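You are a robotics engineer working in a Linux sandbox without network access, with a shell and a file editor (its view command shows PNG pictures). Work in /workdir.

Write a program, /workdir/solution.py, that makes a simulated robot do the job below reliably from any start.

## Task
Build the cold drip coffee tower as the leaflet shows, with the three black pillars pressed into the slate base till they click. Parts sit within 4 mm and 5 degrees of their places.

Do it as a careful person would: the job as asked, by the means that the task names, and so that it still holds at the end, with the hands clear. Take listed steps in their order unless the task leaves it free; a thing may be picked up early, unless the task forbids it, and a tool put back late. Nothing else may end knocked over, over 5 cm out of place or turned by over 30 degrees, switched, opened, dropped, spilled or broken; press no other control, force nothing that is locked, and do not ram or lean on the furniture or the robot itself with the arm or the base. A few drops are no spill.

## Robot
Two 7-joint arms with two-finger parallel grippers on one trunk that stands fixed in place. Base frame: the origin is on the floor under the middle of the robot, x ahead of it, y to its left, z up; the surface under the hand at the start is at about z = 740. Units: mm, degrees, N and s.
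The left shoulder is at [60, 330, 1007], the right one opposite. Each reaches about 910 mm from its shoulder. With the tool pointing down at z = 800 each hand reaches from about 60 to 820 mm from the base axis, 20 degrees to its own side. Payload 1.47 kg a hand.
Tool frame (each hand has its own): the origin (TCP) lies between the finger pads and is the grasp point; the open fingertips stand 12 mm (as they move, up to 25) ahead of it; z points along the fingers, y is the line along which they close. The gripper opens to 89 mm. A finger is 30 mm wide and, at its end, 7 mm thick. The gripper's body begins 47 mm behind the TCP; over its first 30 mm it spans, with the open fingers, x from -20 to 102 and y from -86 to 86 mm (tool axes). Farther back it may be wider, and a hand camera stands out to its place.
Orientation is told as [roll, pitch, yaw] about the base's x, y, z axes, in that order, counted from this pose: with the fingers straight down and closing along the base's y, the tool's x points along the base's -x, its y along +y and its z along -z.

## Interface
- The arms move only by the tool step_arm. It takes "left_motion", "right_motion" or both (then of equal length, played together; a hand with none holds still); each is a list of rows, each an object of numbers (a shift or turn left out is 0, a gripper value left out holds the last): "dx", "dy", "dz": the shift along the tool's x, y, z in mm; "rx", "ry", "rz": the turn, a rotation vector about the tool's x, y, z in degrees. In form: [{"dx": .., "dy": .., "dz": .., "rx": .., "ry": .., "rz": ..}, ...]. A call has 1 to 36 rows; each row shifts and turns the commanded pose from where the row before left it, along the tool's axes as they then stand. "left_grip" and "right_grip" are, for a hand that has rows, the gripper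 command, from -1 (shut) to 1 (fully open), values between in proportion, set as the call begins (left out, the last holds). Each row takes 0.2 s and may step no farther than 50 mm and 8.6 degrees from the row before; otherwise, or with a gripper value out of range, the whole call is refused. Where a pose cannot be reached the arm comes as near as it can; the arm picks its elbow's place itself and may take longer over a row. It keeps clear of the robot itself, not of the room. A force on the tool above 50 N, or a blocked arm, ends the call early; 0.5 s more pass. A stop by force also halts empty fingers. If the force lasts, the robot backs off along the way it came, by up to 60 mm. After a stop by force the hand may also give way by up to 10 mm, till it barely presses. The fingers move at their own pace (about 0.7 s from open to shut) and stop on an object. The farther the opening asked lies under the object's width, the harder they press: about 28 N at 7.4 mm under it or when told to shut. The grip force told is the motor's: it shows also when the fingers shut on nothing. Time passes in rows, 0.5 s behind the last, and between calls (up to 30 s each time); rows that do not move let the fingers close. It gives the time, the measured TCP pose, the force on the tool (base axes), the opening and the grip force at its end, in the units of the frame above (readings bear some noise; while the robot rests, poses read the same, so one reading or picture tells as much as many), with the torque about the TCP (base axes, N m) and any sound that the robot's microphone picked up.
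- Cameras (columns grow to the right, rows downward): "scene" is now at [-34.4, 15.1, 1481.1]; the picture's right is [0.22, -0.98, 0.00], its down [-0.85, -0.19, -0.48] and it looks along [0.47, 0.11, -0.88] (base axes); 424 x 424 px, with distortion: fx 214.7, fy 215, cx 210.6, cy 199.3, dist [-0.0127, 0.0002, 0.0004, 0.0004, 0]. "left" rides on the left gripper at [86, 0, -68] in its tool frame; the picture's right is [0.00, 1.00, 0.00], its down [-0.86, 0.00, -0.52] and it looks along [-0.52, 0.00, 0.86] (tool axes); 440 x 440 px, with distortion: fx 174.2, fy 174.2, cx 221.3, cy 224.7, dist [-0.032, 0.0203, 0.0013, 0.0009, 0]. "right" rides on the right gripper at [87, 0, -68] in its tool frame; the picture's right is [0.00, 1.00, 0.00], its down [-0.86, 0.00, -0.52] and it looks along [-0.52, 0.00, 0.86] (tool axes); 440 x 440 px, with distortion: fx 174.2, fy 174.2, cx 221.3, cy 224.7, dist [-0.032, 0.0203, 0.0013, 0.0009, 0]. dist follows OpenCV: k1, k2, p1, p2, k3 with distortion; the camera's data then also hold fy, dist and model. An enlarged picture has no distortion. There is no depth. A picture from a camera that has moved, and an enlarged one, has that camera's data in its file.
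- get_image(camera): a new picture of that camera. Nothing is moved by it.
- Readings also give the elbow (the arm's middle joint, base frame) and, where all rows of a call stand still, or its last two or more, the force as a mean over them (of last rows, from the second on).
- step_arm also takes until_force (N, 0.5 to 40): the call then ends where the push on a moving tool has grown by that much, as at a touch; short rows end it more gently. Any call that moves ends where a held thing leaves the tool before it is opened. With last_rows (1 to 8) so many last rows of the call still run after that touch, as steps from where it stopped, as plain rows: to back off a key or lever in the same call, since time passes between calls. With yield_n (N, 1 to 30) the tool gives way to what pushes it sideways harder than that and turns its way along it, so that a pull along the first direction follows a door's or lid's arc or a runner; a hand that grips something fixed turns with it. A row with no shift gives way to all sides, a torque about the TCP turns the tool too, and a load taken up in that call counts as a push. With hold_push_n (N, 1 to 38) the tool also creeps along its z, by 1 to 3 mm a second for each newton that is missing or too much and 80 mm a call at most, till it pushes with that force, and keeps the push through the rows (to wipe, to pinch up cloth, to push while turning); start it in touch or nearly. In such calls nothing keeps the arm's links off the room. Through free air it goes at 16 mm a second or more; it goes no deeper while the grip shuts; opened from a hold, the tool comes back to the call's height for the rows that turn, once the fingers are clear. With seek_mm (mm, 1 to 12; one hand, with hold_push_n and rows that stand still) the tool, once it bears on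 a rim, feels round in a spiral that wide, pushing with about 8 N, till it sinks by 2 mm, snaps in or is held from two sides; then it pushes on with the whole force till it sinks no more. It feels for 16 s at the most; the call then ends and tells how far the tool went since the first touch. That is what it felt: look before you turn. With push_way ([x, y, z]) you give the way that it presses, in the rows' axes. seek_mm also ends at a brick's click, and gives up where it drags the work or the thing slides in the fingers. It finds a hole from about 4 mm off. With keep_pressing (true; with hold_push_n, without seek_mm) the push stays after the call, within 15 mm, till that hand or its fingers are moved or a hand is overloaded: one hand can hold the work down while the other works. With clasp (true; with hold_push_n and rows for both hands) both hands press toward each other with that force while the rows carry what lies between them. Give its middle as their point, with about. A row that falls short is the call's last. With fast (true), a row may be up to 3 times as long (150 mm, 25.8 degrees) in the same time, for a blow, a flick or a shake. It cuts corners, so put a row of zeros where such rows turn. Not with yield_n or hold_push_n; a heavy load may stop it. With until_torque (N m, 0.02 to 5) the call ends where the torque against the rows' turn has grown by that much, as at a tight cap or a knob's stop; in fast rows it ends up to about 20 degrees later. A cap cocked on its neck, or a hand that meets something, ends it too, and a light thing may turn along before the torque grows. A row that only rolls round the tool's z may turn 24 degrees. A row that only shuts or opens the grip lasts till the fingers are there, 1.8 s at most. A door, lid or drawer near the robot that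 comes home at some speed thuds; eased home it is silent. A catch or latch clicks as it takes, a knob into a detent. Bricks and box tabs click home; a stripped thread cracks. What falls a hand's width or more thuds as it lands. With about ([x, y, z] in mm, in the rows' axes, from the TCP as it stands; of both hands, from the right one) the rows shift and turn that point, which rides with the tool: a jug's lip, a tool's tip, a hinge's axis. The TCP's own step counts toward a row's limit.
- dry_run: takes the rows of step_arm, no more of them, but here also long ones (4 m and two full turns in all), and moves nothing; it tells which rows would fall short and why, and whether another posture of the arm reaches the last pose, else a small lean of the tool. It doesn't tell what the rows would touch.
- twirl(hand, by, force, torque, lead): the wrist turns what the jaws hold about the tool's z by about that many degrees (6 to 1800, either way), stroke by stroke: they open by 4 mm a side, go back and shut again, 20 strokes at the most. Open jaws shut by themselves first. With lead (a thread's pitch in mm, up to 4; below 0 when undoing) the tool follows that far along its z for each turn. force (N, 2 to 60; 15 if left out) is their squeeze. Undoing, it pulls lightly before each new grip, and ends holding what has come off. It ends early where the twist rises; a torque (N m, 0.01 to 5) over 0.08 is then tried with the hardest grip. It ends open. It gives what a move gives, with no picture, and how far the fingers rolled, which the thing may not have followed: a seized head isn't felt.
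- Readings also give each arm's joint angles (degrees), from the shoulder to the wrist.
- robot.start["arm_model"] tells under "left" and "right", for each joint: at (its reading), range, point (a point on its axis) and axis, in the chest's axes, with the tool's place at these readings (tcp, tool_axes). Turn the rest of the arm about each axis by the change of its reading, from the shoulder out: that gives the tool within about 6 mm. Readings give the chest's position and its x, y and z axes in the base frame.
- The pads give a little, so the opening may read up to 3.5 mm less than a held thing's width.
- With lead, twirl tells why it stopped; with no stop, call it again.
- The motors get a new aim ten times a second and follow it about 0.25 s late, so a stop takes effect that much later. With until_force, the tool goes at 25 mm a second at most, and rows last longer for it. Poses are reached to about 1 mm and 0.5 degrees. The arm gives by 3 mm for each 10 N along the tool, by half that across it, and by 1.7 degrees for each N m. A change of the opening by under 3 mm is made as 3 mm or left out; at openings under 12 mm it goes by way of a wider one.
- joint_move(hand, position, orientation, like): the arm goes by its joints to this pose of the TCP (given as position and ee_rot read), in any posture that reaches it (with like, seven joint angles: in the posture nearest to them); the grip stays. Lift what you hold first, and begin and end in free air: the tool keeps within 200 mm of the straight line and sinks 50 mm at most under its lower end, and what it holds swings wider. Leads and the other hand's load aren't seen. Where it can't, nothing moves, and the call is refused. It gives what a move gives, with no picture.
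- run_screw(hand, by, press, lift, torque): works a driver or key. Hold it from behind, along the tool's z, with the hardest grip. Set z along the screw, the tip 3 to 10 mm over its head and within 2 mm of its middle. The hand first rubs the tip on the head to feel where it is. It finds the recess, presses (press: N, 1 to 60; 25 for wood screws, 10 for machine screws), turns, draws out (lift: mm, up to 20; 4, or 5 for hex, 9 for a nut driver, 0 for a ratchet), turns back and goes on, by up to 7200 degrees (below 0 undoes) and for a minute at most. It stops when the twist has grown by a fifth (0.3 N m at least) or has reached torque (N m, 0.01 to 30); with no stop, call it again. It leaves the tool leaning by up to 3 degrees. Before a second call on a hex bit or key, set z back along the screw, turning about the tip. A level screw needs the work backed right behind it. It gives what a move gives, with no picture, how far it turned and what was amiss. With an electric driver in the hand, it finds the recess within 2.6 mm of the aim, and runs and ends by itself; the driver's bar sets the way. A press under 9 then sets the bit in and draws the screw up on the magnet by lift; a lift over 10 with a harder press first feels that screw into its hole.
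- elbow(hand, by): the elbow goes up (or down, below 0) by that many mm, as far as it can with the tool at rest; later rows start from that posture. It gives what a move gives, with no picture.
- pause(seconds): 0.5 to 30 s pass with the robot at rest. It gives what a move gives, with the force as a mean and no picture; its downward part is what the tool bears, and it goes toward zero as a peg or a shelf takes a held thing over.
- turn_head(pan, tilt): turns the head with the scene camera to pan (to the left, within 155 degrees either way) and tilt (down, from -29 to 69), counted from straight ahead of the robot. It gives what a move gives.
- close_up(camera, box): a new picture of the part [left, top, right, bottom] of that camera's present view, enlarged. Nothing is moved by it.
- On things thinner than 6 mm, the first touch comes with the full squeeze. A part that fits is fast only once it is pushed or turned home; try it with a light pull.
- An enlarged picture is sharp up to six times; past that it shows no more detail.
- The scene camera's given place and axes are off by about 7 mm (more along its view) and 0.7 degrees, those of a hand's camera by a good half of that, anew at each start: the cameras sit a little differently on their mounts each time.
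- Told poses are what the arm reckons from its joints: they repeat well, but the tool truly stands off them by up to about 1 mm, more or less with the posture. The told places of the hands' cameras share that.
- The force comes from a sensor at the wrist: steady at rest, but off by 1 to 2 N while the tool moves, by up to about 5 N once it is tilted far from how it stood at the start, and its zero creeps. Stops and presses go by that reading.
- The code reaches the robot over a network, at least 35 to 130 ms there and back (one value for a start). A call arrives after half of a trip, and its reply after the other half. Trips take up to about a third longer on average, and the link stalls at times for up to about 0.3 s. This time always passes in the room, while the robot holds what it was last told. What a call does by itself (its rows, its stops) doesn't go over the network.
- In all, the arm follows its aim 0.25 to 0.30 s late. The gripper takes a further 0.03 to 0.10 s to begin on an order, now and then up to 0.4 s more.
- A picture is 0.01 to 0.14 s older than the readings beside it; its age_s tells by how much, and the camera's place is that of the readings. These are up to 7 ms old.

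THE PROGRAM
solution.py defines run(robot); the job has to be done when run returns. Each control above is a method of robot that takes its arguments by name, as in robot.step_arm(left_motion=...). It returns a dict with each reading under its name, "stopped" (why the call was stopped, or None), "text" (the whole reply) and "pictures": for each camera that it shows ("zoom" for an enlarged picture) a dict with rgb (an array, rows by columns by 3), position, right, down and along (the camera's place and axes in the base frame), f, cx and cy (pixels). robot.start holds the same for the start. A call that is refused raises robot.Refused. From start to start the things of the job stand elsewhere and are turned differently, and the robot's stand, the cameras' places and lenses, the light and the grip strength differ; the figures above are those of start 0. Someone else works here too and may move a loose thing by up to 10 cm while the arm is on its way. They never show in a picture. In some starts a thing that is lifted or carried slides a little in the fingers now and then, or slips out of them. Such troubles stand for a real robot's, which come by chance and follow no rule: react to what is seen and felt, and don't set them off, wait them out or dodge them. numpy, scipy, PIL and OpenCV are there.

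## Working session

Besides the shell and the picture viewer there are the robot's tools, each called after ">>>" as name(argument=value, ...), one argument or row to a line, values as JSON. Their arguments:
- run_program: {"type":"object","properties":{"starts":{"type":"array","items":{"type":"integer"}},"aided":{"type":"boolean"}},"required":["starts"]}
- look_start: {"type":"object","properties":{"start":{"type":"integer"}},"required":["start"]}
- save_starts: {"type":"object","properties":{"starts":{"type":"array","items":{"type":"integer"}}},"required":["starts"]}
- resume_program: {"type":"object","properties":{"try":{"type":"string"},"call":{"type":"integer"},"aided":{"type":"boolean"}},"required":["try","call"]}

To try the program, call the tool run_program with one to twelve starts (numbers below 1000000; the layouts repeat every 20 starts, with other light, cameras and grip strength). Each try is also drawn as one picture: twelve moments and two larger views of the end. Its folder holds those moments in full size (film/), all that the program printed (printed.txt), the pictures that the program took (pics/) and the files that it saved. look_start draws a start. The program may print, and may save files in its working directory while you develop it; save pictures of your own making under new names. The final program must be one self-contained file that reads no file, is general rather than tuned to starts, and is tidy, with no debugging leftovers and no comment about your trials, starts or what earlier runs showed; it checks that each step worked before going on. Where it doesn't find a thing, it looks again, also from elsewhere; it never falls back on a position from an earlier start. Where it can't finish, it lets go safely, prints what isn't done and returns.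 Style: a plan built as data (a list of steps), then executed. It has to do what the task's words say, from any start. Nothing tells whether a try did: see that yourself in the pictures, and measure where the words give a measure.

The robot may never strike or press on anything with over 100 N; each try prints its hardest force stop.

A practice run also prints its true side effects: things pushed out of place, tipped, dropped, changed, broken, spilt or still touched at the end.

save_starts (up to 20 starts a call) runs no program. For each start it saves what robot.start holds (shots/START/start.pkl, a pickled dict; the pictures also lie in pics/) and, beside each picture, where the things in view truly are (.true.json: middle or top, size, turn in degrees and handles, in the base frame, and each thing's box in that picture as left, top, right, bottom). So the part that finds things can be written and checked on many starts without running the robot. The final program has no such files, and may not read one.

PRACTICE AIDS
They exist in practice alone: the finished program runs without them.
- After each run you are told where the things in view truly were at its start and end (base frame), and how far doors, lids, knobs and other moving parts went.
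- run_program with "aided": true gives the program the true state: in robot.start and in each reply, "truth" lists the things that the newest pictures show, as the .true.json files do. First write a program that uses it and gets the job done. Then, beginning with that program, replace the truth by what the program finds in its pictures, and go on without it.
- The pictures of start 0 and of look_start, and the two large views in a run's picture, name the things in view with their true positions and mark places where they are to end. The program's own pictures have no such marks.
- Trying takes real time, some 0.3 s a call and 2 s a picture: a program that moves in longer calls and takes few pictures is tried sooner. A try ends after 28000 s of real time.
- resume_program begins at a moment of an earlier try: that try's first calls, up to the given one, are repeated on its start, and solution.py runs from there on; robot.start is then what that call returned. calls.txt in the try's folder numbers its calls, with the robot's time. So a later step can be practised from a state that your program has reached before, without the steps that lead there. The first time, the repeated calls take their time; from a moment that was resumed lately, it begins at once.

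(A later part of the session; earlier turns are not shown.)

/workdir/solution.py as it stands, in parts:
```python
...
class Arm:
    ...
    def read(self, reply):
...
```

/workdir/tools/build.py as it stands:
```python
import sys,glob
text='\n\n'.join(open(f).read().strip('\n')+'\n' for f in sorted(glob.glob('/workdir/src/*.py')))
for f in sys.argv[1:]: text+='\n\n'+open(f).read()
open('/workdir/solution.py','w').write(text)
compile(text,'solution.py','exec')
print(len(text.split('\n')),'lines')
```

```bash
cd /workdir && cat src/g_build.py
```

```text
# ---------------------------------------------------------------- getting about

MARGIN = 18.0


class Mover:
    """Takes the hands about without touching anything, and to where their cameras see what is wanted."""

    def __init__(self, robot):
        self.arms = [Arm(robot, "left"), Arm(robot, "right")]
        self.scene = Scene()

    def other(self, arm):
        return self.arms[1 - self.arms.index(arm)]

    def arms_for(self, point):
        """Both arms, first the one on whose side of the base the point lies."""
        return sorted(self.arms, key=lambda arm: arm.inward * (point[1] - self.scene.base.pose[1, 3]))

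    def lifts(self, arm, poses):
        """How far each pose has to rise for the hand and its load to be clear of everything."""
        return lift_needed(apply(poses, arm.skin()), self.scene.besides(arm.load), MARGIN)

    def above(self, arm, pose):
        return raised(pose, self.lifts(arm, pose[None])[0])

    def travel(self, arm, goal):
        """Goes over whatever lies between, and ends as near over the goal as is clear."""
        goal = self.above(arm, goal)
        way = arm.straight_way(goal)
        heights = way[:, 2, 3] + self.lifts(arm, way)
        index = np.arange(len(way))
        slopes = np.linspace(-16, 16, 33)[:, None, None]
        way[:, 2, 3] = (heights + slopes * (index[:, None] - index)).max(2).min(0)
        if distance(way[0], arm.aim) > 3:
            arm.go(way[0], pace=15)
        arm.go(*way[1:], pace=22 if arm.load else 30)
        if distance(way[-1], goal) > 3:
            arm.go(goal, pace=15)

    def park(self, arm):
        """Takes an arm out of the other's way, over the near outer corner of the board on its side."""
        pose = arm.facing_out(self.scene.board_of(arm).point(340) - (140, arm.inward * 130, 0), 5)
        if distance(arm.aim, pose) > 5:
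            self.travel(arm, pose)
            if abs(arm.joints[2]) > 12:
                arm.swing_to(pose)

    def stand_off(self, arm, point, away, twist):
        """Takes the hand to where its camera has the point in the free part of its picture, if it can get there."""
        seen_at = apply(arm.camera.mount, away * unit(np.array([0, -0.25, 1])))
        poses = np.array([arm.facing_out(point, lean) @ turn(z=twist * arm.inward) @ shift(*-seen_at)
                          for lean in range(0, 50, 5)])
        poses[:, 2, 3] += self.lifts(arm, poses)
        rays = unit(point - apply(poses, arm.camera.mount[:3, 3]))
        costs = arm.postures(poses)[2] + 25 * length(rays[:, :2]) ** 2
        if np.isinf(costs.min()):
            return False
        self.park(self.other(arm))
        self.travel(arm, poses[costs.argmin()])
        return True

    def views(self, arm, point, outline, standpoints):
        """Pictures of what lies inside an outline, for each distance and twist of the hand."""
        return [arm.camera.look(outline) for away, twist in standpoints if self.stand_off(arm, point, away, twist)]

    def overview(self, ahead, inward):
        """A wide picture from each hand, high over the table."""
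        for arm in self.arms:
            arm.go(raised(arm.aim, max(TABLE + 370 - arm.aim[2, 3], 1)))
        for arm in self.arms[::-1]:
            arm.swing_to(arm.facing_out(arm.shoulder * (1, 1, 0) + (ahead, arm.inward * inward, TABLE + 370), 25))
        return [arm.camera.look_at(self.scene.table) for arm in self.arms]

    def survey(self, ahead, inward, twist):
        """Finds everything on the table, and how the cameras sit on the hands."""
        scene = self.scene
        scene.find_furniture(self.overview(ahead, inward))
        for arm in self.arms:
            self.park(arm)
        for arm in self.arms[::-1]:
            board, base = scene.board_of(arm), scene.base
            outline = apply(board.pose, BOARD.outline(60, 1, inset=-30)[0])
            kit = self.views(arm, board.point(30), outline, ((440, twist), (400, twist + 70)))
            outline = apply(base.pose, BASE.solids[0].outline(12, 1, inset=-15)[0])
            scene.calibrate(self.views(arm, base.point(24), outline, ((260, 100), (330, 0), (200, 0), (260, -100))))
            scene.find_kit(board, kit)

    def look_round(self):
        for standpoint in ((400, 0, 0), (320, 100, -40), (470, 60, 35)):
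            try:
                return self.survey(*standpoint)
            except Failure as failure:
                trouble = failure
        raise trouble

    def scan(self, thing, centre, span, away, twist):
        """Looks round a point from two sides for where a thing may be."""
        outline = centre + circle(0, span + max(thing.kind.radius, thing.kind.height / 2)).outline(0, 1)[0]
        views = self.views(self.arms_for(centre)[0], centre, outline, ((away, twist), (away - 30, twist + 80)))
        return self.scene.sightings(thing, views, centre, span) if views else []

    def look_for(self, thing):
        """Looks for a thing that is not where it was: round that place, then farther off, and closely where it seems to be."""
        last = np.array([*thing.middle[:2], TABLE + 30])
        for x, y, twist in ((0, 0, -30), (0, 0, -80), (0, 220, -30), (0, -220, -30), (180, 0, -30), (-180, 0, -30)):
            places = [Thing(thing.kind, match.pose).middle for match in self.scan(thing, last + (x, y, 0), 130, 380, twist)]
            for place in places[:1] + [place for place in places[1:3] if length(place - places[0]) > 40][:1]:
                for match in self.scan(thing, place, 36, 240, twist)[:1]:
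                    if match.share > SURE and match.share + match.colour / 2 > 0.55:
                        thing.pose = match.pose
                        return self.scene.bring_to_rest(thing)
        raise Failure(f"the {thing.kind.name} is nowhere to be seen")


# ---------------------------------------------------------------- building

LEANS = (0, 12, 22, 32, 42)
SPINS = range(0, 360, 10)
SIDE_GRASPS = (*product((-120, -105, -90, -75, 90, 105, 120), (0, 12)), (-60, 15), (75, 15))
SIDE_STEPS = ((0, 0), (1.8, 0), (-0.9, 1.6), (-0.9, -1.6))
MOST_FAILURES = 7


class Builder(Mover):
    """`tower` holds the parts that are in place, by their steps; `lost` those things that have to be looked for."""

    def __init__(self, robot):
        super().__init__(robot)
        self.refused, self.chance = robot.Refused, np.random.default_rng(0)
        self.tower, self.lost, self.begun, self.failures = {}, [], None, 0

    def carriers(self, step):
        return [self.tower[below] for below in step.onto] or [self.scene.base]

    def seat(self, step):
        """The pose that the step's part is to have, from the places at which it meets its carriers."""
        points = np.array([apply(carrier.pose @ shift(z=step.depth), step.seat) for carrier in self.carriers(step)])
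        centre = shift(*points.mean(0) - (0, 0, step.depth))
        if len(points) == 1:
            return centre
        spots, found = np.array(PILLAR_SPOTS) @ (1, 1j), points[:, :2] @ (1, 1j)
        yaw = np.angle(np.vdot(spots - spots.mean(), found - found.mean()), deg=True)
        return centre @ turn(z=yaw) @ shift(-spots.mean().real, -spots.mean().imag)

    def misplacement(self, step, thing):
        """How far the part is from its seat at its foot, at its top, or at a pillar's hole."""
        points = [(0, 0, 0), (0, 0, thing.kind.height)] if thing.kind.round else [(*spot, 0) for spot in PILLAR_SPOTS]
        return length(apply(thing.pose, points) - apply(self.seat(step), points)).max()

    def confirm(self, arm, things):
        """Measures the things from where the hand is; those that are not there count as lost."""
        missing = self.scene.measure(arm, things)
        if any(thing in self.tower.values() for thing in missing):
            self.lost.append(self.scene.base)
        fast = [thing for step, thing in self.tower.items() if step.click]
        self.lost += [thing for thing in missing if thing not in fast]
        if missing:
            raise Failure(f"the {missing[0].kind.name} is not where it was")

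    # -- choosing a grasp

    def costs(self, arm, thing, poses, grasps, left_out=()):
        """How awkward it is to have the hand at the part, and to come down to it, for each pose and grasp.
        After failures chance plays a part, so that the same thing is not tried over and over."""
        tools, opening = poses @ grasps, jaw_opening(thing.kind, grasps[0])
        points, body = apply(tools, hand_skin(opening)), apply(tools @ inverse(grasps), thing.kind.skin)
        room = clearance(points, self.scene.besides(thing, *left_out), 20)
        hovers = tools.copy()
        both = np.concatenate([points, body - (0, 0, SLIDE)], 1)
        hovers[:, 2, 3] += np.maximum(lift_needed(both, self.scene.besides(thing), MARGIN), 60)
        strain = np.maximum(arm.postures(tools)[2], arm.postures(hovers)[2])
        costs = strain + ((20 - room) / 5) ** 2 + self.failures * self.chance.random(len(tools))
        drift = np.abs(tools[:, 2, 1]) * (body[..., 2].max(1) - points[..., 2].min(1))
        between_fingers = drift < (opening - jaw_width(thing.kind, grasps[0])) / 2 - 3
        return np.where((room > 1) & between_fingers & (tools[:, 2, 2] < -0.6), costs, np.inf)

    def best_spin(self, arm, step, thing, grasp):
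        """The cost of the easiest way that the part may be turned in its seat, and that turn."""
        turns = np.array([turn(z=spin) for spin in (SPINS if thing.kind.round else (0,))])
        costs = self.costs(arm, thing, self.seat(step) @ turns, grasp[None], self.carriers(step))
        return costs.min(), turns[costs.argmin()]

    def placing_cost(self, arm, step, thing, grasp):
        return self.best_spin(arm, step, thing, grasp)[0] + ((180 - tilt(grasp)) / 16) ** 2

    def grasps(self, arm, step, thing):
        """Ways to take the part, with their costs. One that has fallen over is taken from the side."""
        kind = thing.kind
        for lean, spins, higher in product(LEANS, [SPINS] if kind.round else [(0,), (180,)], (0, 0.28)):
            grasps = np.array([grasp_pose(kind, spin, lean, higher * kind.overlap) for spin in spins])
            costs = self.costs(arm, thing, thing.pose, grasps) + 100 * higher
            if np.isfinite(costs.min()):
                yield costs.min() + self.placing_cost(arm, step, thing, grasps[costs.argmin()]), grasps[costs.argmin()]
        for lean, lower in SIDE_GRASPS if kind.round and tilt(thing.pose) > 35 else ():
            grasps = np.array([side_grasp(kind, spin, lean, lower) for spin in SPINS])
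            costs = self.costs(arm, thing, thing.pose, grasps) + 10 * (1 + (thing.pose @ grasps)[:, 2, 2])
            yield costs.min() + ((abs(lean) - 90) / 15) ** 2 + lower / 4, grasps[costs.argmin()]

    def choose(self, step):
        """The part, arm and grasp with which the step is easiest. A part that has been begun with goes first."""
        loose = [part for part in self.scene.parts if part.kind is step.kind and part not in self.tower.values()]
        options = []
        for thing in loose:
            for arm in self.arms_for(thing.middle):
                found = [(cost + 100 * (thing is not self.begun), thing, arm, grasp)
                         for cost, grasp in self.grasps(arm, step, thing) if np.isfinite(cost)]
                options += found
                if found:
                    break
        if not options:
            self.lost += loose[:1]
            raise Failure(f"no hand can bring the {step.kind.name} to its place")
        return min(options, key=lambda option: option[0])[1:]

    # -- taking

    def hover(self, arm, thing, grasp, pose):
        opening = jaw_opening(thing.kind, grasp)
        if abs(arm.opening - opening) > 2:
            arm.grip(opening)
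        self.travel(arm, pose)

    def close_on(self, arm, thing, grasp, start=None):
        """Goes to a part from a start, or else from straight above, and shuts the fingers."""
        tool, opening = thing.pose @ grasp, arm.opening
        arm.go(raised(tool, arm.gap(tool)) if start is None else start, pace=8)
        arm.go(tool, pace=5, until_force=6)
        arm.settle(tool, (0, 0, 15))
        off = inverse(arm.pose) @ tool
        arm.grip(0)
        if abs(arm.opening - jaw_width(thing.kind, grasp)) > 4:
            arm.grip(opening)
            raise Failure(f"the fingers missed the {thing.kind.name}")
        arm.load, arm.hold = thing, shift(off[0, 3], 0, off[2, 3]) @ inverse(grasp)
        arm.gripped, arm.source = arm.opening, arm.pose

    def fetch(self, step):
        """Picks up a part for the step, and returns the arm that holds it."""
        thing, arm, grasp = self.choose(step)
        self.begun = thing
        self.park(self.other(arm))
        tops = [carrier.point(carrier.kind.height) for carrier in self.carriers(step)]
        if len(tops) > 1 and self.stand_off(arm, np.mean(tops, 0), 210, 0):
            self.confirm(arm, self.carriers(step))
        self.hover(arm, thing, grasp, raised(thing.pose @ grasp, 50))
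        self.confirm(arm, [thing])
        self.scene.bring_to_rest(thing)
        try:
            self.close_on(arm, thing, grasp)
        except Failure:
            self.lost.append(thing)
            raise
        arm.go(raised(arm.aim, 28), pace=4, until_force=10)
        self.scene.measure_load(arm)
        return arm

    def meeting(self, giver, step):
        """Where a hand best holds out its load, with the top toward the other hand, and that hand's grasp."""
        taker, thing, given = self.other(giver), giver.load, inverse(giver.hold)
        lean = min(LEANS, key=lambda lean: self.placing_cost(taker, step, thing, grasp_pose(thing.kind, 0, lean)))
        grasps = np.array([grasp_pose(thing.kind, spin, lean) for spin in SPINS[::3]])
        room = np.minimum(room_between_hands(thing.kind, given, grasps), 8)
        slanted = np.array([shift(380, 0, TABLE + 350) @ turn(x=slant * taker.inward) for slant in (20, 35, 50, 65)])
        poses = turned(slanted, SPINS[::2])
        costs = np.where(room > 1, (8 - room) ** 2, np.inf)
        for arm, tools in ((giver, poses[:, None] @ given), (taker, poses[:, None] @ grasps)):
            strain = arm.postures(tools.reshape(-1, 4, 4))[2].reshape(len(poses), -1)
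            costs = costs + np.where(tools[..., 1, 2] * arm.inward > 0.3, strain, np.inf)
        if np.isinf(costs.min()):
            self.put_back(giver)
            raise Failure(f"the hands cannot pass the {thing.kind.name} between them")
        pose, grasp = np.unravel_index(costs.argmin(), costs.shape)
        return poses[pose] @ given, grasps[grasp]

    def hand_over(self, giver, step):
        """Passes a part that is held from the side to the other hand, which takes it from its top."""
        taker, thing = self.other(giver), giver.load
        offer, grasp = self.meeting(giver, step)
        self.park(taker)
        self.travel(giver, offer)
        self.scene.measure_load(giver)
        start = thing.pose @ raised(grasp, thing.kind.overlap + 20)
        self.hover(taker, thing, grasp, start)
        self.close_on(taker, thing, grasp, start)
        taker.source = taker.facing_out(raised(giver.source, thing.kind.grip[2])[:3, 3], 180 - tilt(grasp))
        giver.release()
        giver.go(giver.aim @ shift(z=-100), pace=10)
        return taker

    # -- placing

    def put(self, arm, step):
        """Carries the load to its seat, looks at both, and sets it in."""
        self.park(self.other(arm))
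        cost, spin = self.best_spin(arm, step, arm.load, inverse(arm.hold))
        if np.isinf(cost):
            self.put_back(arm)
            raise Failure(f"the {step.name} cannot be brought to its place as it is held")

        def seated():
            return self.seat(step) @ spin @ inverse(arm.hold)

        aside = shift(*-50 * unit(seated()[:3, 0] * (1, 1, 0)))
        self.travel(arm, aside @ raised(seated(), step.depth + 30))
        self.confirm(arm, self.carriers(step))
        self.scene.measure_load(arm)
        self.travel(arm, seated())
        for x, y in SIDE_STEPS:
            over = shift(x, y, step.depth + 3) @ seated()
            arm.go(over, pace=5, until_force=6)
            arm.settle(over, arm.foot)
            if (self.press_home if step.click else self.lower)(arm, seated()):
                return
            arm.go(raised(arm.aim, over[2, 3] - arm.aim[2, 3]), pace=4)
        raise Failure(f"the {step.name} does not go into its place")

    def lower(self, arm, seated):
        """Goes down till the load bears, and leans on it a little. Tells whether it has gone in."""
        while True:
            arm.move(raised(arm.aim, -arm.gap(seated) - 4), pace=1.2, until_force=3.5)
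            touch = arm.gap(seated)
            if touch > 2.5:
                arm.move(raised(arm.aim, -3), pace=1.5)
            if arm.gap(seated) <= 2.5 or arm.gap(seated) > touch - 1.5:
                return arm.gap(seated) <= 2.5

    def press_home(self, arm, seated):
        """Finds the hole under the load, and presses it in. Tells whether it has clicked."""
        arm.clicked, free = False, arm.force[2]
        arm.move(raised(arm.aim, -arm.gap(seated)), pace=1.2, until_force=3.5)
        arm.push(seated, free + 8)
        if arm.gap(seated) > 9:
            arm.move(arm.pose, pace=6)
            arm.seek()
        if arm.gap(seated) < 9.5:
            arm.push(seated, free + 45)
        arm.move(raised(arm.pose, -1), pace=6)
        return arm.clicked

    def let_go(self, arm, carriers=()):
        """Opens the fingers, just high enough for them to clear the load's carriers, and backs off."""
        opened = hand_skin(jaw_opening(arm.load.kind, arm.hold))
        rise = lift_needed(apply(arm.pose[None], opened), carriers, 2)[0]
        thing, resting = arm.load, arm.load.pose
        if rise > 0:
            arm.go(raised(arm.aim, rise), pace=3)
        arm.release()
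        thing.pose = resting
        arm.go(self.above(arm, raised(arm.aim, 30)), pace=6)

    def put_back(self, arm):
        self.travel(arm, arm.source)
        arm.move(raised(arm.source, -30), pace=3, until_force=4)
        self.let_go(arm)

    def straighten(self, arm, step, pillar):
        """A pillar can click in askew; then it is taken again and set upright."""
        grasp = inverse(arm.hold)
        for _ in range(3):
            self.confirm(arm, [self.scene.base])
            self.confirm(arm, [pillar])
            if self.misplacement(step, pillar) < 2:
                return
            self.close_on(arm, pillar, grasp)
            wanted = self.seat(step) @ turn(z=bearing(pillar.pose[:3, 0])) @ inverse(arm.hold)
            wanted = raised(wanted, arm.gap(wanted))
            arm.move(wanted, pace=1)
            arm.move(arm.correction(wanted), pace=1)
            self.let_go(arm)

    # -- one step after the other

    def carry_out(self, step):
        arm = next((arm for arm in self.arms if arm.load), None)
        if arm and arm.load.kind is not step.kind:
            return self.put_back(arm)
        arm = arm or self.fetch(step)
        if is_sideways(arm.hold):
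            arm = self.hand_over(arm, step)
        thing = arm.load
        self.put(arm, step)
        if step.click:
            self.tower[step] = thing
        self.let_go(arm, self.carriers(step))
        if step.click:
            return self.straighten(arm, step, thing)
        self.confirm(arm, [thing])
        if self.misplacement(step, thing) > 4:
            raise Failure(f"the {step.name} does not sit right")
        self.tower[step] = thing

    def back_off(self):
        """Takes the hands up clear of everything. A load that has left the fingers counts as lost."""
        for arm in self.arms:
            arm.rest()
            if arm.load and arm.opening < 5:
                self.lost.append(arm.load)
                arm.release()
            elif arm.load:
                self.scene.measure_load(arm)
            lift = self.lifts(arm, arm.aim[None])[0]
            if lift > 2:
                arm.go(raised(arm.aim, lift), pace=5, until_force=10)

    def find_lost(self):
        """Looks for the lost things. The tower goes with its base; a part that has left the tower is put in anew."""
        while self.lost:
            thing, before = self.lost[0], self.lost[0].pose
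            self.look_for(thing)
            self.lost.pop(0)
            if thing is self.scene.base:
                for part in self.tower.values():
                    part.pose = thing.pose @ inverse(before) @ part.pose
            elif distance(thing.pose, before) > 10:
                self.tower = {step: part for step, part in self.tower.items() if part is not thing}

    def undone(self, plan):
        return [step for step in plan if step not in self.tower]

    def build(self, plan):
        """Carries out the first step that is not done, till none is left or one has failed too often."""
        most_done = 0
        while self.undone(plan):
            try:
                if self.failures:
                    self.back_off()
                    self.find_lost()
                self.carry_out(self.undone(plan)[0])
                if len(self.tower) > most_done:
                    most_done, self.failures = len(self.tower), 0
            except (Failure, self.refused):
                self.failures += 1
                if self.failures > MOST_FAILURES:
                    raise

    def withdraw(self):
        """Sets down whatever is still held, and takes both hands away."""
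        self.back_off()
        for arm in sorted(self.arms, key=lambda arm: not arm.load):
            if arm.load:
                self.put_back(arm)
            self.park(arm)
```

```bash
cd /workdir && python3 tools/build.py tmp/dev_log.py tmp/dev_drop.py && python3 -c "import ast;ast.parse(open('solution.py').read())" && wc -l solution.py
```

```text
1565 lines
1564 solution.py
```

>>> run_program(
  starts=[14,15,18,19],
  aided=true,
)

```text
start 14: the program ran to its end; ended at 3207 s after 646 calls; force stops 0; side effects: tower low0 on the floor; picture: runs/016_start14/film.png
truly, at the start (base frame, mm): slate base middle [435.0, 55.0, 755.0], turned 122.0 degrees; brass pillar middle [411.0, -110.0, 797.0], turned -90.0 degrees; brass pillar middle [521.0, -110.0, 797.0], turned -90.0 degrees; brass pillar middle [631.0, -110.0, 797.0], turned -90.0 degrees; walnut deck middle [435.0, 352.0, 765.0], turned -86.0 degrees; walnut deck middle [598.0, 365.0, 765.0], turned -86.0 degrees; glass beaker middle [670.0, -186.0, 782.0], turned 177.0 degrees; grounds cup middle [533.0, -289.0, 797.0], turned -90.0 degrees; drip screen middle [543.0, -217.0, 761.0], turned 107.0 degrees; water tank middle [629.0, -289.0, 800.0], turned -90.0 degrees; tank lid middle [378.0, -309.0, 763.0], turned 82.0 degrees; black pillar middle [417.0, 216.0, 815.0], turned -86.0 degrees; black pillar middle [527.0, 224.0, 815.0], turned -86.0 degrees; black pillar middle [637.0, 233.0, 815.0], turned -86.0 degrees; bamboo rack board middle [520.0, 319.0, 751.0], turned -86.0 degrees; bamboo peg board middle [521.0, -205.0, 763.0], turned -90.0 degrees
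truly, at the end (base frame, mm): slate base middle [435.0, 55.0, 755.0], turned 122.0 degrees; brass pillar middle [411.0, -110.0, 797.0], turned -90.0 degrees; brass pillar middle [521.0, -110.0, 797.0], turned -90.0 degrees; brass pillar middle [631.0, -110.0, 797.0], turned -90.0 degrees; walnut deck middle [435.0, 352.0, 765.0], turned -86.0 degrees; walnut deck middle [598.0, 365.0, 765.0], turned -86.0 degrees; glass beaker middle [442.0, 59.0, 798.0], turned 47.0 degrees; grounds cup middle [533.0, -289.0, 797.0], turned -90.0 degrees; drip screen middle [543.0, -217.0, 761.0], turned 107.0 degrees; water tank middle [629.0, -289.0, 800.0], turned -90.0 degrees; tank lid middle [378.0, -309.0, 763.0], turned 82.0 degrees; black pillar middle [348.0, 475.0, 9.0], turned 146.0 degrees; black pillar middle [494.0, 18.0, 817.0], turned -70.0 degrees; black pillar middle [427.0, 123.0, 817.0], turned 59.0 degrees; bamboo peg board middle [521.0, -205.0, 763.0], turned -90.0 degrees; bamboo rack board middle [520.0, 319.0, 751.0], turned -86.0 degrees
Gave up: the left arm did not get through (out of reach). Not done: third black pillar, lower deck, grounds cup, drip screen, first brass pillar, second brass pillar, third brass pillar, upper deck, water tank, lid.
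calls 646 clock 3207.2 cpu 2220 pics 263 failures ['DROP black pil', 'black pillar has slipped', 'left arm did not get through (out of rea', 'left arm did not get through (out of rea', 'black pillar is nowhere to be seen', 'left arm did not get through (out of rea', 'left arm did not get through (out of rea', 'left arm did not get through (out of rea', 'left arm did not get through (out of rea']

start 15: the program ran to its end; ended at 3659 s after 1040 calls; force stops 0; side effects: tower tank on the floor; picture: runs/016_start15/film.png
truly, at the start (base frame, mm): slate base middle [609.0, 140.0, 755.0], turned 170.0 degrees; brass pillar middle [461.0, -10.0, 797.0], turned -90.0 degrees; brass pillar middle [571.0, -10.0, 797.0], turned -90.0 degrees; brass pillar middle [681.0, -10.0, 797.0], turned -90.0 degrees; walnut deck middle [489.0, 465.0, 765.0], turned -90.0 degrees; walnut deck middle [653.0, 465.0, 765.0], turned -90.0 degrees; glass beaker middle [698.0, -100.0, 782.0], turned 88.0 degrees; grounds cup middle [583.0, -189.0, 797.0], turned -90.0 degrees; drip screen middle [571.0, -111.0, 761.0], turned 116.0 degrees; water tank middle [679.0, -189.0, 800.0], turned -90.0 degrees; tank lid middle [494.0, -209.0, 763.0], turned 22.0 degrees; black pillar middle [461.0, 330.0, 815.0], turned -90.0 degrees; black pillar middle [571.0, 330.0, 815.0], turned -90.0 degrees; black pillar middle [681.0, 330.0, 815.0], turned -90.0 degrees; bamboo peg board middle [571.0, -105.0, 763.0], turned -90.0 degrees; bamboo rack board middle [571.0, 425.0, 751.0], turned -90.0 degrees
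truly, at the end (base frame, mm): slate base middle [609.0, 140.0, 755.0], turned 170.0 degrees; brass pillar middle [675.0, 159.0, 919.0], turned -51.0 degrees; brass pillar middle [553.0, 179.0, 919.0], turned 169.0 degrees; brass pillar middle [600.0, 93.0, 918.0], turned -60.0 degrees; walnut deck middle [607.0, 132.0, 864.0], turned 170.0 degrees; walnut deck middle [607.0, 132.0, 959.0], turned 170.0 degrees; glass beaker middle [611.0, 148.0, 798.0], turned -140.0 degrees; grounds cup middle [610.0, 147.0, 881.0], turned 20.0 degrees; drip screen middle [610.0, 146.0, 910.0], turned 122.0 degrees; water tank middle [320.0, 28.0, 30.0], turned -90.0 degrees; tank lid middle [494.0, -209.0, 763.0], turned 22.0 degrees; black pillar middle [675.0, 159.0, 817.0], turned 159.0 degrees; black pillar middle [553.0, 180.0, 817.0], turned -160.0 degrees; black pillar middle [600.0, 92.0, 817.0], turned 46.0 degrees; bamboo peg board middle [571.0, -105.0, 763.0], turned -90.0 degrees; bamboo rack board middle [571.0, 425.0, 751.0], turned -90.0 degrees
Gave up: the right arm did not get through (it fell short). Not done: water tank, lid.
calls 1040 clock 3658.6 cpu 2018 pics 356 failures ['glass beaker is not where it was', 'DROP black pil', 'black pillar has slipped', 'DROP walnut de', 'walnut deck has slipped', 'DROP drip scre', 'drip screen has slipped', 'DROP brass pil', 'brass pillar has slipped', 'DROP brass pil', 'right arm did not get through (injected)', 'DROP walnut de', 'walnut deck has slipped', 'DROP water tan', 'water tank has slipped', 'water tank is nowhere to be seen', 'water tank is nowhere to be seen', 'water tank is nowhere to be seen', 'water tank is nowhere to be seen', 'water tank is nowhere to be seen', 'water tank is nowhere to be seen', 'right arm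 did not get through (it fell s']

start 18: the program ran to its end; ended at 3293 s after 688 calls; force stops 0; side effects: tower low0 on the floor; picture: runs/016_start18/film.png
truly, at the start (base frame, mm): slate base middle [556.0, 198.0, 755.0], turned 7.0 degrees; brass pillar middle [411.0, -10.0, 797.0], turned -90.0 degrees; brass pillar middle [521.0, -10.0, 797.0], turned -90.0 degrees; brass pillar middle [631.0, -10.0, 797.0], turned -90.0 degrees; walnut deck middle [439.0, 465.0, 765.0], turned -90.0 degrees; walnut deck middle [603.0, 465.0, 765.0], turned -90.0 degrees; glass beaker middle [558.0, -111.0, 782.0], turned 168.0 degrees; grounds cup middle [533.0, -189.0, 797.0], turned -90.0 degrees; drip screen middle [382.0, -109.0, 761.0], turned -92.0 degrees; water tank middle [629.0, -189.0, 800.0], turned -90.0 degrees; tank lid middle [420.0, -212.0, 763.0], turned 12.0 degrees; black pillar middle [411.0, 330.0, 815.0], turned -90.0 degrees; black pillar middle [521.0, 330.0, 815.0], turned -90.0 degrees; black pillar middle [631.0, 330.0, 815.0], turned -90.0 degrees; bamboo peg board middle [521.0, -105.0, 763.0], turned -90.0 degrees; bamboo rack board middle [521.0, 425.0, 751.0], turned -90.0 degrees
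truly, at the end (base frame, mm): slate base middle [556.0, 198.0, 755.0], turned 7.0 degrees; brass pillar middle [411.0, -10.0, 797.0], turned -90.0 degrees; brass pillar middle [521.0, -10.0, 797.0], turned -90.0 degrees; brass pillar middle [631.0, -10.0, 797.0], turned -90.0 degrees; walnut deck middle [439.0, 465.0, 765.0], turned -90.0 degrees; walnut deck middle [603.0, 465.0, 765.0], turned -90.0 degrees; glass beaker middle [557.0, 191.0, 798.0], turned -14.0 degrees; grounds cup middle [533.0, -189.0, 797.0], turned -90.0 degrees; drip screen middle [382.0, -109.0, 761.0], turned -92.0 degrees; water tank middle [629.0, -189.0, 800.0], turned -90.0 degrees; tank lid middle [420.0, -212.0, 763.0], turned 12.0 degrees; black pillar middle [354.0, 69.0, 9.0], turned 40.0 degrees; black pillar middle [497.0, 161.0, 817.0], turned -98.0 degrees; black pillar middle [620.0, 176.0, 817.0], turned -121.0 degrees; bamboo peg board middle [521.0, -105.0, 763.0], turned -90.0 degrees; bamboo rack board middle [521.0, 425.0, 751.0], turned -90.0 degrees
Gave up: the right arm did not get through (out of reach). Not done: third black pillar, lower deck, grounds cup, drip screen, first brass pillar, second brass pillar, third brass pillar, upper deck, water tank, lid.
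calls 688 clock 3292.9 cpu 2178 pics 268 failures ['DROP glass bea', 'glass beaker has slipped', 'DROP black pil', 'black pillar has slipped', 'left arm did not get through (out of rea', 'right arm did not get through (out of re', 'right arm did not get through (out of re', 'right arm did not get through (out of re', 'left arm did not get through (it fell sh', 'black pillar is nowhere to be seen', 'right arm did not get through (out of re']

start 19: the program ran to its end; ended at 2310 s after 693 calls; force stops 0; side effects: none; picture: runs/016_start19/film.png
truly, at the start (base frame, mm): slate base middle [562.0, 58.0, 755.0], turned -87.0 degrees; brass pillar middle [461.0, -110.0, 797.0], turned -90.0 degrees; brass pillar middle [571.0, -110.0, 797.0], turned -90.0 degrees; brass pillar middle [681.0, -110.0, 797.0], turned -90.0 degrees; walnut deck middle [489.0, 365.0, 765.0], turned -90.0 degrees; walnut deck middle [653.0, 365.0, 765.0], turned -90.0 degrees; glass beaker middle [727.0, -181.0, 782.0], turned 5.0 degrees; grounds cup middle [583.0, -289.0, 797.0], turned -90.0 degrees; drip screen middle [584.0, -205.0, 761.0], turned -166.0 degrees; water tank middle [679.0, -289.0, 800.0], turned -90.0 degrees; tank lid middle [430.0, -249.0, 763.0], turned 87.0 degrees; black pillar middle [461.0, 230.0, 815.0], turned -90.0 degrees; black pillar middle [571.0, 230.0, 815.0], turned -90.0 degrees; black pillar middle [681.0, 230.0, 815.0], turned -90.0 degrees; bamboo rack board middle [571.0, 325.0, 751.0], turned -90.0 degrees; bamboo peg board middle [571.0, -205.0, 763.0], turned -90.0 degrees
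truly, at the end (base frame, mm): slate base middle [562.0, 59.0, 755.0], turned -88.0 degrees; brass pillar middle [461.0, -110.0, 797.0], turned -90.0 degrees; brass pillar middle [476.0, -99.0, 757.0], turned -149.0 degrees; brass pillar middle [531.0, 121.0, 919.0], turned -30.0 degrees; walnut deck middle [572.0, 60.0, 864.0], turned -87.0 degrees; walnut deck middle [653.0, 365.0, 765.0], turned -90.0 degrees; glass beaker middle [555.0, 58.0, 798.0], turned -24.0 degrees; grounds cup middle [557.0, 60.0, 881.0], turned 109.0 degrees; drip screen middle [557.0, 60.0, 910.0], turned 164.0 degrees; water tank middle [679.0, -289.0, 800.0], turned -90.0 degrees; tank lid middle [430.0, -249.0, 763.0], turned 87.0 degrees; black pillar middle [611.0, 61.0, 817.0], turned -138.0 degrees; black pillar middle [536.0, -4.0, 817.0], turned 110.0 degrees; black pillar middle [530.0, 120.0, 817.0], turned 155.0 degrees; bamboo peg board middle [571.0, -205.0, 763.0], turned -90.0 degrees; bamboo rack board middle [571.0, 325.0, 751.0], turned -90.0 degrees
Gave up: the right arm did not get through (out of reach). Not done: second brass pillar, third brass pillar, upper deck, water tank, lid.
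calls 693 clock 2310.2 cpu 1169 pics 240 failures ['DROP glass bea', 'glass beaker has slipped', 'DROP drip scre', 'drip screen has slipped', 'DROP brass pil', 'brass pillar has slipped', 'brass pillar is nowhere to be seen', 'brass pillar is nowhere to be seen', 'brass pillar is nowhere to be seen', 'brass pillar is nowhere to be seen', 'brass pillar is nowhere to be seen', 'right arm did not get through (out of re', 'right arm did not get through (out of re']
```

```bash
cd /workdir; cat tools/brief.sh; grep -n -E "INJECT|HEARD|FAILURE|LOOK_FOR|chose|HAND_OVER" runs/016_start14/log.txt | head -30; awk '/INJECT/{f=1} f' runs/016_start14/log.txt | cut -c1-190 | head -70
```

```text
#!/bin/bash
grep -v "^  #\|^PARK\|^PUT\|^LET_GO\|^INSERT" $1/log.txt | cut -c1-${2:-170}
73:    chose right lean 0 at [ 670. -185.  782.] tilt 0
104:    chose left lean 0 at [527. 224. 815.] tilt 0
148:    chose left lean 0 at [638. 233. 815.] tilt 0
193:    chose left lean 0 at [417. 216. 813.] tilt 0
206:INJECT DROP black pillar 2 25 fall 70
210:HEARD 136 ['heard: thud']
211:FAILURE in put the black pillar has slipped
214:HEARD 137 ['heard: thud']
218:LOOK_FOR black pillar 
394:FAILURE in look_for the left arm did not get through (out of reach)
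398:LOOK_FOR black pillar 
573:FAILURE in look_for the left arm did not get through (out of reach)
577:LOOK_FOR black pillar 
741:FAILURE in look_for the black pillar is nowhere to be seen
745:LOOK_FOR black pillar 
910:FAILURE in look_for the left arm did not get through (out of reach)
914:LOOK_FOR black pillar 
1080:FAILURE in look_for the left arm did not get through (out of reach)
1084:LOOK_FOR black pillar 
1260:FAILURE in look_for the left arm did not get through (out of reach)
1264:LOOK_FOR black pillar 
1429:FAILURE in look_for the left arm did not get through (out of reach)
INJECT DROP black pillar 2 25 fall 70
  #134 290.1 l n2  [417.5, 201.5, 915.4] [0.1, -0.2, -160.6] F [-0.1, 0.2, -0.5] M [-0.06, 0.02, -0.03] op 18.0 J [21, -13, -1, 140, 0, 54, 39] 
  #135 291.1 l n1 {'left_grip': -0.42} [417.7, 201.4, 915.5] [0.1, -0.2, -160.6] F [-0.5, 0.3, -0.3] M [-0.05, -0.04, -0.02] op 26.4 J [21, -13, -1, 140, 0, 54, 39] 
  #136 292.1 l n1 {'left_grip': -1.0} [417.7, 201.4, 915.5] [0.1, -0.2, -160.6] F [-0.2, 0.5, -0.4] M [-0.09, 0.01, -0.02] op 0.0 J [21, -13, -1, 140, 0, 54, 39] heard: thud
HEARD 136 ['heard: thud']
FAILURE in put the black pillar has slipped
BACK_OFF 
  #137 293.7 r n0 {'seconds': 1} [381.4, -334.5, 1080.0] [0.0, 4.8, 179.2] F [0.2, 0.0, 0.3] M [0.03, 0.04, 0.0] op 78.0 J [-1, -35, 0, 131, 0, 79, 0] heard: thud
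HEARD 137 ['heard: thud']
  #138 294.9 l n1 {'left_grip': -0.06} [417.7, 201.4, 915.5] [0.1, -0.2, -160.6] F [-0.5, 0.0, -0.1] M [-0.02, -0.03, -0.02] op 42.0 J [21, -13, -1, 140, 0, 54, 39] 
  #139 298.9 l n17 {'until_force': 10} [418.3, 202.1, 990.4] [0.1, -0.1, -160.6] F [-0.6, 0.3, -0.1] M [-0.06, -0.06, -0.02] op 42.0 J [20, -18, -1, 131, 0, 67, 39] 
  #140 300.4 r n0 {'seconds': 1} [381.4, -334.5, 1080.0] [0.0, 4.8, 179.2] F [0.4, -0.1, 0.2] M [0.03, 0.06, 0.0] op 78.0 J [-1, -35, 0, 131, 0, 79, 0] 
LOOK_FOR black pillar 
  #141 303.1 l n10  [362.8, 210.4, 1060.7] [-7.6, 13.1, 128.9] F [-0.4, 0.4, 0.0] M [-0.07, -0.05, -0.05] op 42.0 J [36, -44, -10, 142, -10, 67, -20] 
  #142 303.1 close_up left
  #143 306.2 l n12  [387.3, 228.5, 1034.1] [7.9, 6.5, -149.4] F [-0.4, 0.1, 0.2] M [-0.03, -0.04, -0.03] op 42.0 J [16, -35, 1, 140, 1, 65, 46] 
  #144 306.2 close_up left
    see[34] black pillar share 0.42 n327 col 0.06 at [416.3 209.3 797.7] tilt 8.0 err [-10.7  86.3 -19.3] ttilt 0 2s
    see[34] black pillar share 0.17 n353 col 0.35 at [289.6 149.8 805.7] tilt 10.4 err [-137.4   26.8  -11.3] ttilt 0 2s
    see[34] black pillar share 0.25 n354 col 0.15 at [299.   94.  799.1] tilt 32.2 err [-128.   -29.   -17.9] ttilt 0 5s
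    see[34] black pillar share 0.26 n362 col 0.08 at [471.8 107.2 800.9] tilt 52.0 err [ 44.8 -15.8 -16.1] ttilt 0 5s
    see[34] black pillar share 0.27 n283 col 0.14 at [453.8 103.7 770.1] tilt 99.7 err [ 26.8 -19.3 -46.9] ttilt 0 5s
    see[34] black pillar share 0.30 n291 col 0.13 at [474.3 101.9 809.5] tilt 136.2 err [ 47.3 -21.1  -7.5] ttilt 0 5s
  #145 332.4 l n11  [394.9, 227.4, 967.3] [-2.5, 4.2, 131.0] F [-0.4, 0.1, 0.1] M [-0.03, -0.04, -0.03] op 42.0 J [31, -28, -13, 144, -7, 59, -26] 
  #146 332.4 close_up left
  #147 335.5 l n12  [384.0, 202.4, 989.1] [3.6, 3.3, -148.6] F [-0.4, 0.4, 0.1] M [-0.08, -0.02, -0.03] op 42.0 J [18, -29, 4, 141, 2, 62, 52] 
  #148 335.5 close_up left
    see[36] black pillar share 0.38 n307 col 0.13 at [421.6 212.6 782.2] tilt 10.6 err [ -5.4  89.6 -34.8] ttilt 0 2s
    see[36] black pillar share 0.35 n348 col 0.09 at [422.9 207.4 811.5] tilt 12.0 err [-4.1 84.4 -5.5] ttilt 0 2s
    see[36] black pillar share 0.16 n365 col 0.10 at [446.3 191.5 809. ] tilt 28.9 err [19.3 68.5 -8. ] ttilt 0 3s
    see[36] black pillar share 0.19 n389 col 0.05 at [417.3 245.2 781.5] tilt 72.0 err [ -9.7 122.2 -35.5] ttilt 0 3s
    see[36] black pillar share 0.29 n329 col 0.02 at [414.5 197.2 754.8] tilt 78.8 err [-12.5  74.2 -62.2] ttilt 0 3s
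    see[36] black pillar share 0.18 n311 col 0.06 at [421.5 192.  794.8] tilt 134.6 err [ -5.5  69.  -22.2] ttilt 0 3s
  #149 353.9 l n13  [431.8, 136.8, 962.2] [-7.8, 12.9, 120.3] F [-0.2, 0.4, -0.1] M [-0.07, -0.01, -0.05] op 42.0 J [37, -20, -9, 142, -4, 42, -28] 
  #150 353.9 close_up left
  #151 357.1 l n12  [421.6, 111.7, 946.4] [11.6, 9.7, -158.0] F [-0.1, 0.1, -0.4] M [-0.04, 0.01, -0.05] op 42.0 J [25, -18, 6, 143, 2, 39, 51] 
  #152 357.1 close_up left
    see[38] black pillar share 0.35 n234 col 0.10 at [424.3 208.9 787.1] tilt 17.8 err [ -2.7  85.9 -29.9] ttilt 0 2s
    see[38] black pillar share 0.23 n347 col 0.12 at [480.   73.3 826.6] tilt 9.4 err [-14.   55.3   9.6] ttilt 1 2s
    see[38] black pillar share 0.23 n360 col 0.20 at [482.9  85.1 821.2] tilt 24.9 err [ 55.9 -37.9   4.2] ttilt 0 2s
    see[38] black pillar share 0.19 n331 col 0.31 at [475.  133.1 780.4] tilt 67.1 err [ 48.   10.1 -36.6] ttilt 0 2s
    see[38] black pillar share 0.25 n362 col 0.16 at [466.1 125.4 770. ] tilt 83.6 err [ 39.1   2.4 -47. ] ttilt 0 2s
    see[38] black pillar share 0.21 n275 col 0.22 at [486.5 102.7 806.9] tilt 140.7 err [ 59.5 -20.3 -10.1] ttilt 0 3s
  #153 374.3 l n17  [390.6, 185.9, 1065.1] [-5.0, 0.7, 80.1] F [-0.1, 0.3, -0.1] M [-0.05, 0.02, -0.03] op 42.0 J [43, -28, -15, 128, -8, 75, -68] 
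  #154 374.3 close_up left
  #155 377.5 l n12  [368.1, 222.2, 1032.0] [0.0, 15.1, 159.9] F [0.1, 0.2, -0.5] M [-0.05, 0.03, -0.06] op 42.0 J [22, -43, -2, 147, -2, 61, 1] 
  #156 377.5 close_up left
    see[40] black pillar share 0.44 n316 col 0.09 at [420.6 215.1 790.2] tilt 2.0 err [ -6.4  92.1 -26.8] ttilt 0 2s
    see[40] black pillar share 0.26 n353 col 0.07 at [378.3 317.2 813. ] tilt 7.5 err [-48.7 194.2  -4. ] ttilt 0 2s
    see[40] black pillar share 0.29 n321 col 0.11 at [459.8 102.2 826.2] tilt 35.8 err [ 32.8 -20.8   9.2] ttilt 0 5s
    see[40] black pillar share 0.29 n321 col 0.09 at [472.6  96.9 797.9] tilt 47.3 err [ 45.6 -26.1 -19.1] ttilt 0 5s
    see[40] black pillar share 0.21 n205 col 0.12 at [316.7 329.4 743.8] tilt 95.2 err [-110.3  206.4  -73.2] ttilt 0 5s
    see[40] black pillar share 0.29 n260 col 0.12 at [472.   95.5 805.1] tilt 137.2 err [ 45.  -27.5 -11.9] ttilt 0 5s
  #157 406.0 l n11  [411.8, 234.7, 988.5] [-5.0, 0.7, 82.3] F [0.0, 0.6, 0.0] M [-0.1, 0.04, -0.05] op 42.0 J [40, -27, -21, 139, -11, 62, -73] 
  #158 406.0 close_up left
  #159 409.1 l n12  [387.5, 228.6, 989.4] [-0.3, 4.9, 162.1] F [-0.2, 0.5, -0.4] M [-0.09, -0.01, -0.03] op 42.0 J [25, -30, -6, 142, -4, 63, 3] 
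  #160 409.1 close_up left
    see[42] black pillar share 0.38 n315 col 0.08 at [415.7 209.1 788.5] tilt 11.2 err [-11.3  86.1 -28.5] ttilt 0 2s
    see[42] black pillar share 0.32 n350 col 0.12 at [426.1 214.6 813.5] tilt 6.9 err [-0.9 91.6 -3.5] ttilt 0 2s
    see[42] black pillar share 0.13 n345 col 0.19 at [426.4 250.5 805.8] tilt 31.4 err [ -0.6 127.5 -11.2] ttilt 0 3s
    see[42] black pillar share 0.18 n395 col 0.07 at [420.2 251.6 786.1] tilt 72.4 err [ -6.8 128.6 -30.9] ttilt 0 3s
    see[42] black pillar share 0.22 n373 col 0.07 at [454.6 179.8 750.1] tilt 86.3 err [ 27.6  56.8 -66.9] ttilt 0 3s
    see[42] black pillar share 0.17 n290 col 0.21 at [432.3 253.9 798.7] tilt 142.4 err [  5.3 130.9 -18.3] ttilt 0 3s
  #161 427.6 l n13  [467.0, 117.2, 965.2] [-4.9, 0.7, 70.1] F [-0.2, 0.2, -0.2] M [-0.05, 0.0, -0.03] op 42.0 J [41, -6, -13, 124, -2, 56, -81] 
  #162 427.6 close_up left
  #163 430.7 l n12  [422.6, 126.5, 939.0] [-0.1, 15.2, 150.1] F [0.0, 0.2, -0.1] M [-0.06, 0.03, -0.06] op 42.0 J [35, -18, -5, 145, -3, 38, 1] 
  #164 430.7 close_up left
    see[44] black pillar share 0.26 n159 col 0.15 at [422.3 213.6 731.8] tilt 9.4 err [ -4.7  90.6 -85.2] ttilt 0 2s
    see[44] black pillar share 0.18 n348 col 0.22 at [482.5  95.  827.7] tilt 14.0 err [ 55.5 -28.   10.7] ttilt 0 2s
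    see[44] black pillar share 0.25 n341 col 0.16 at [464.5  94.4 819.8] tilt 43.1 err [ 37.5 -28.6   2.8] ttilt 0 3s
```

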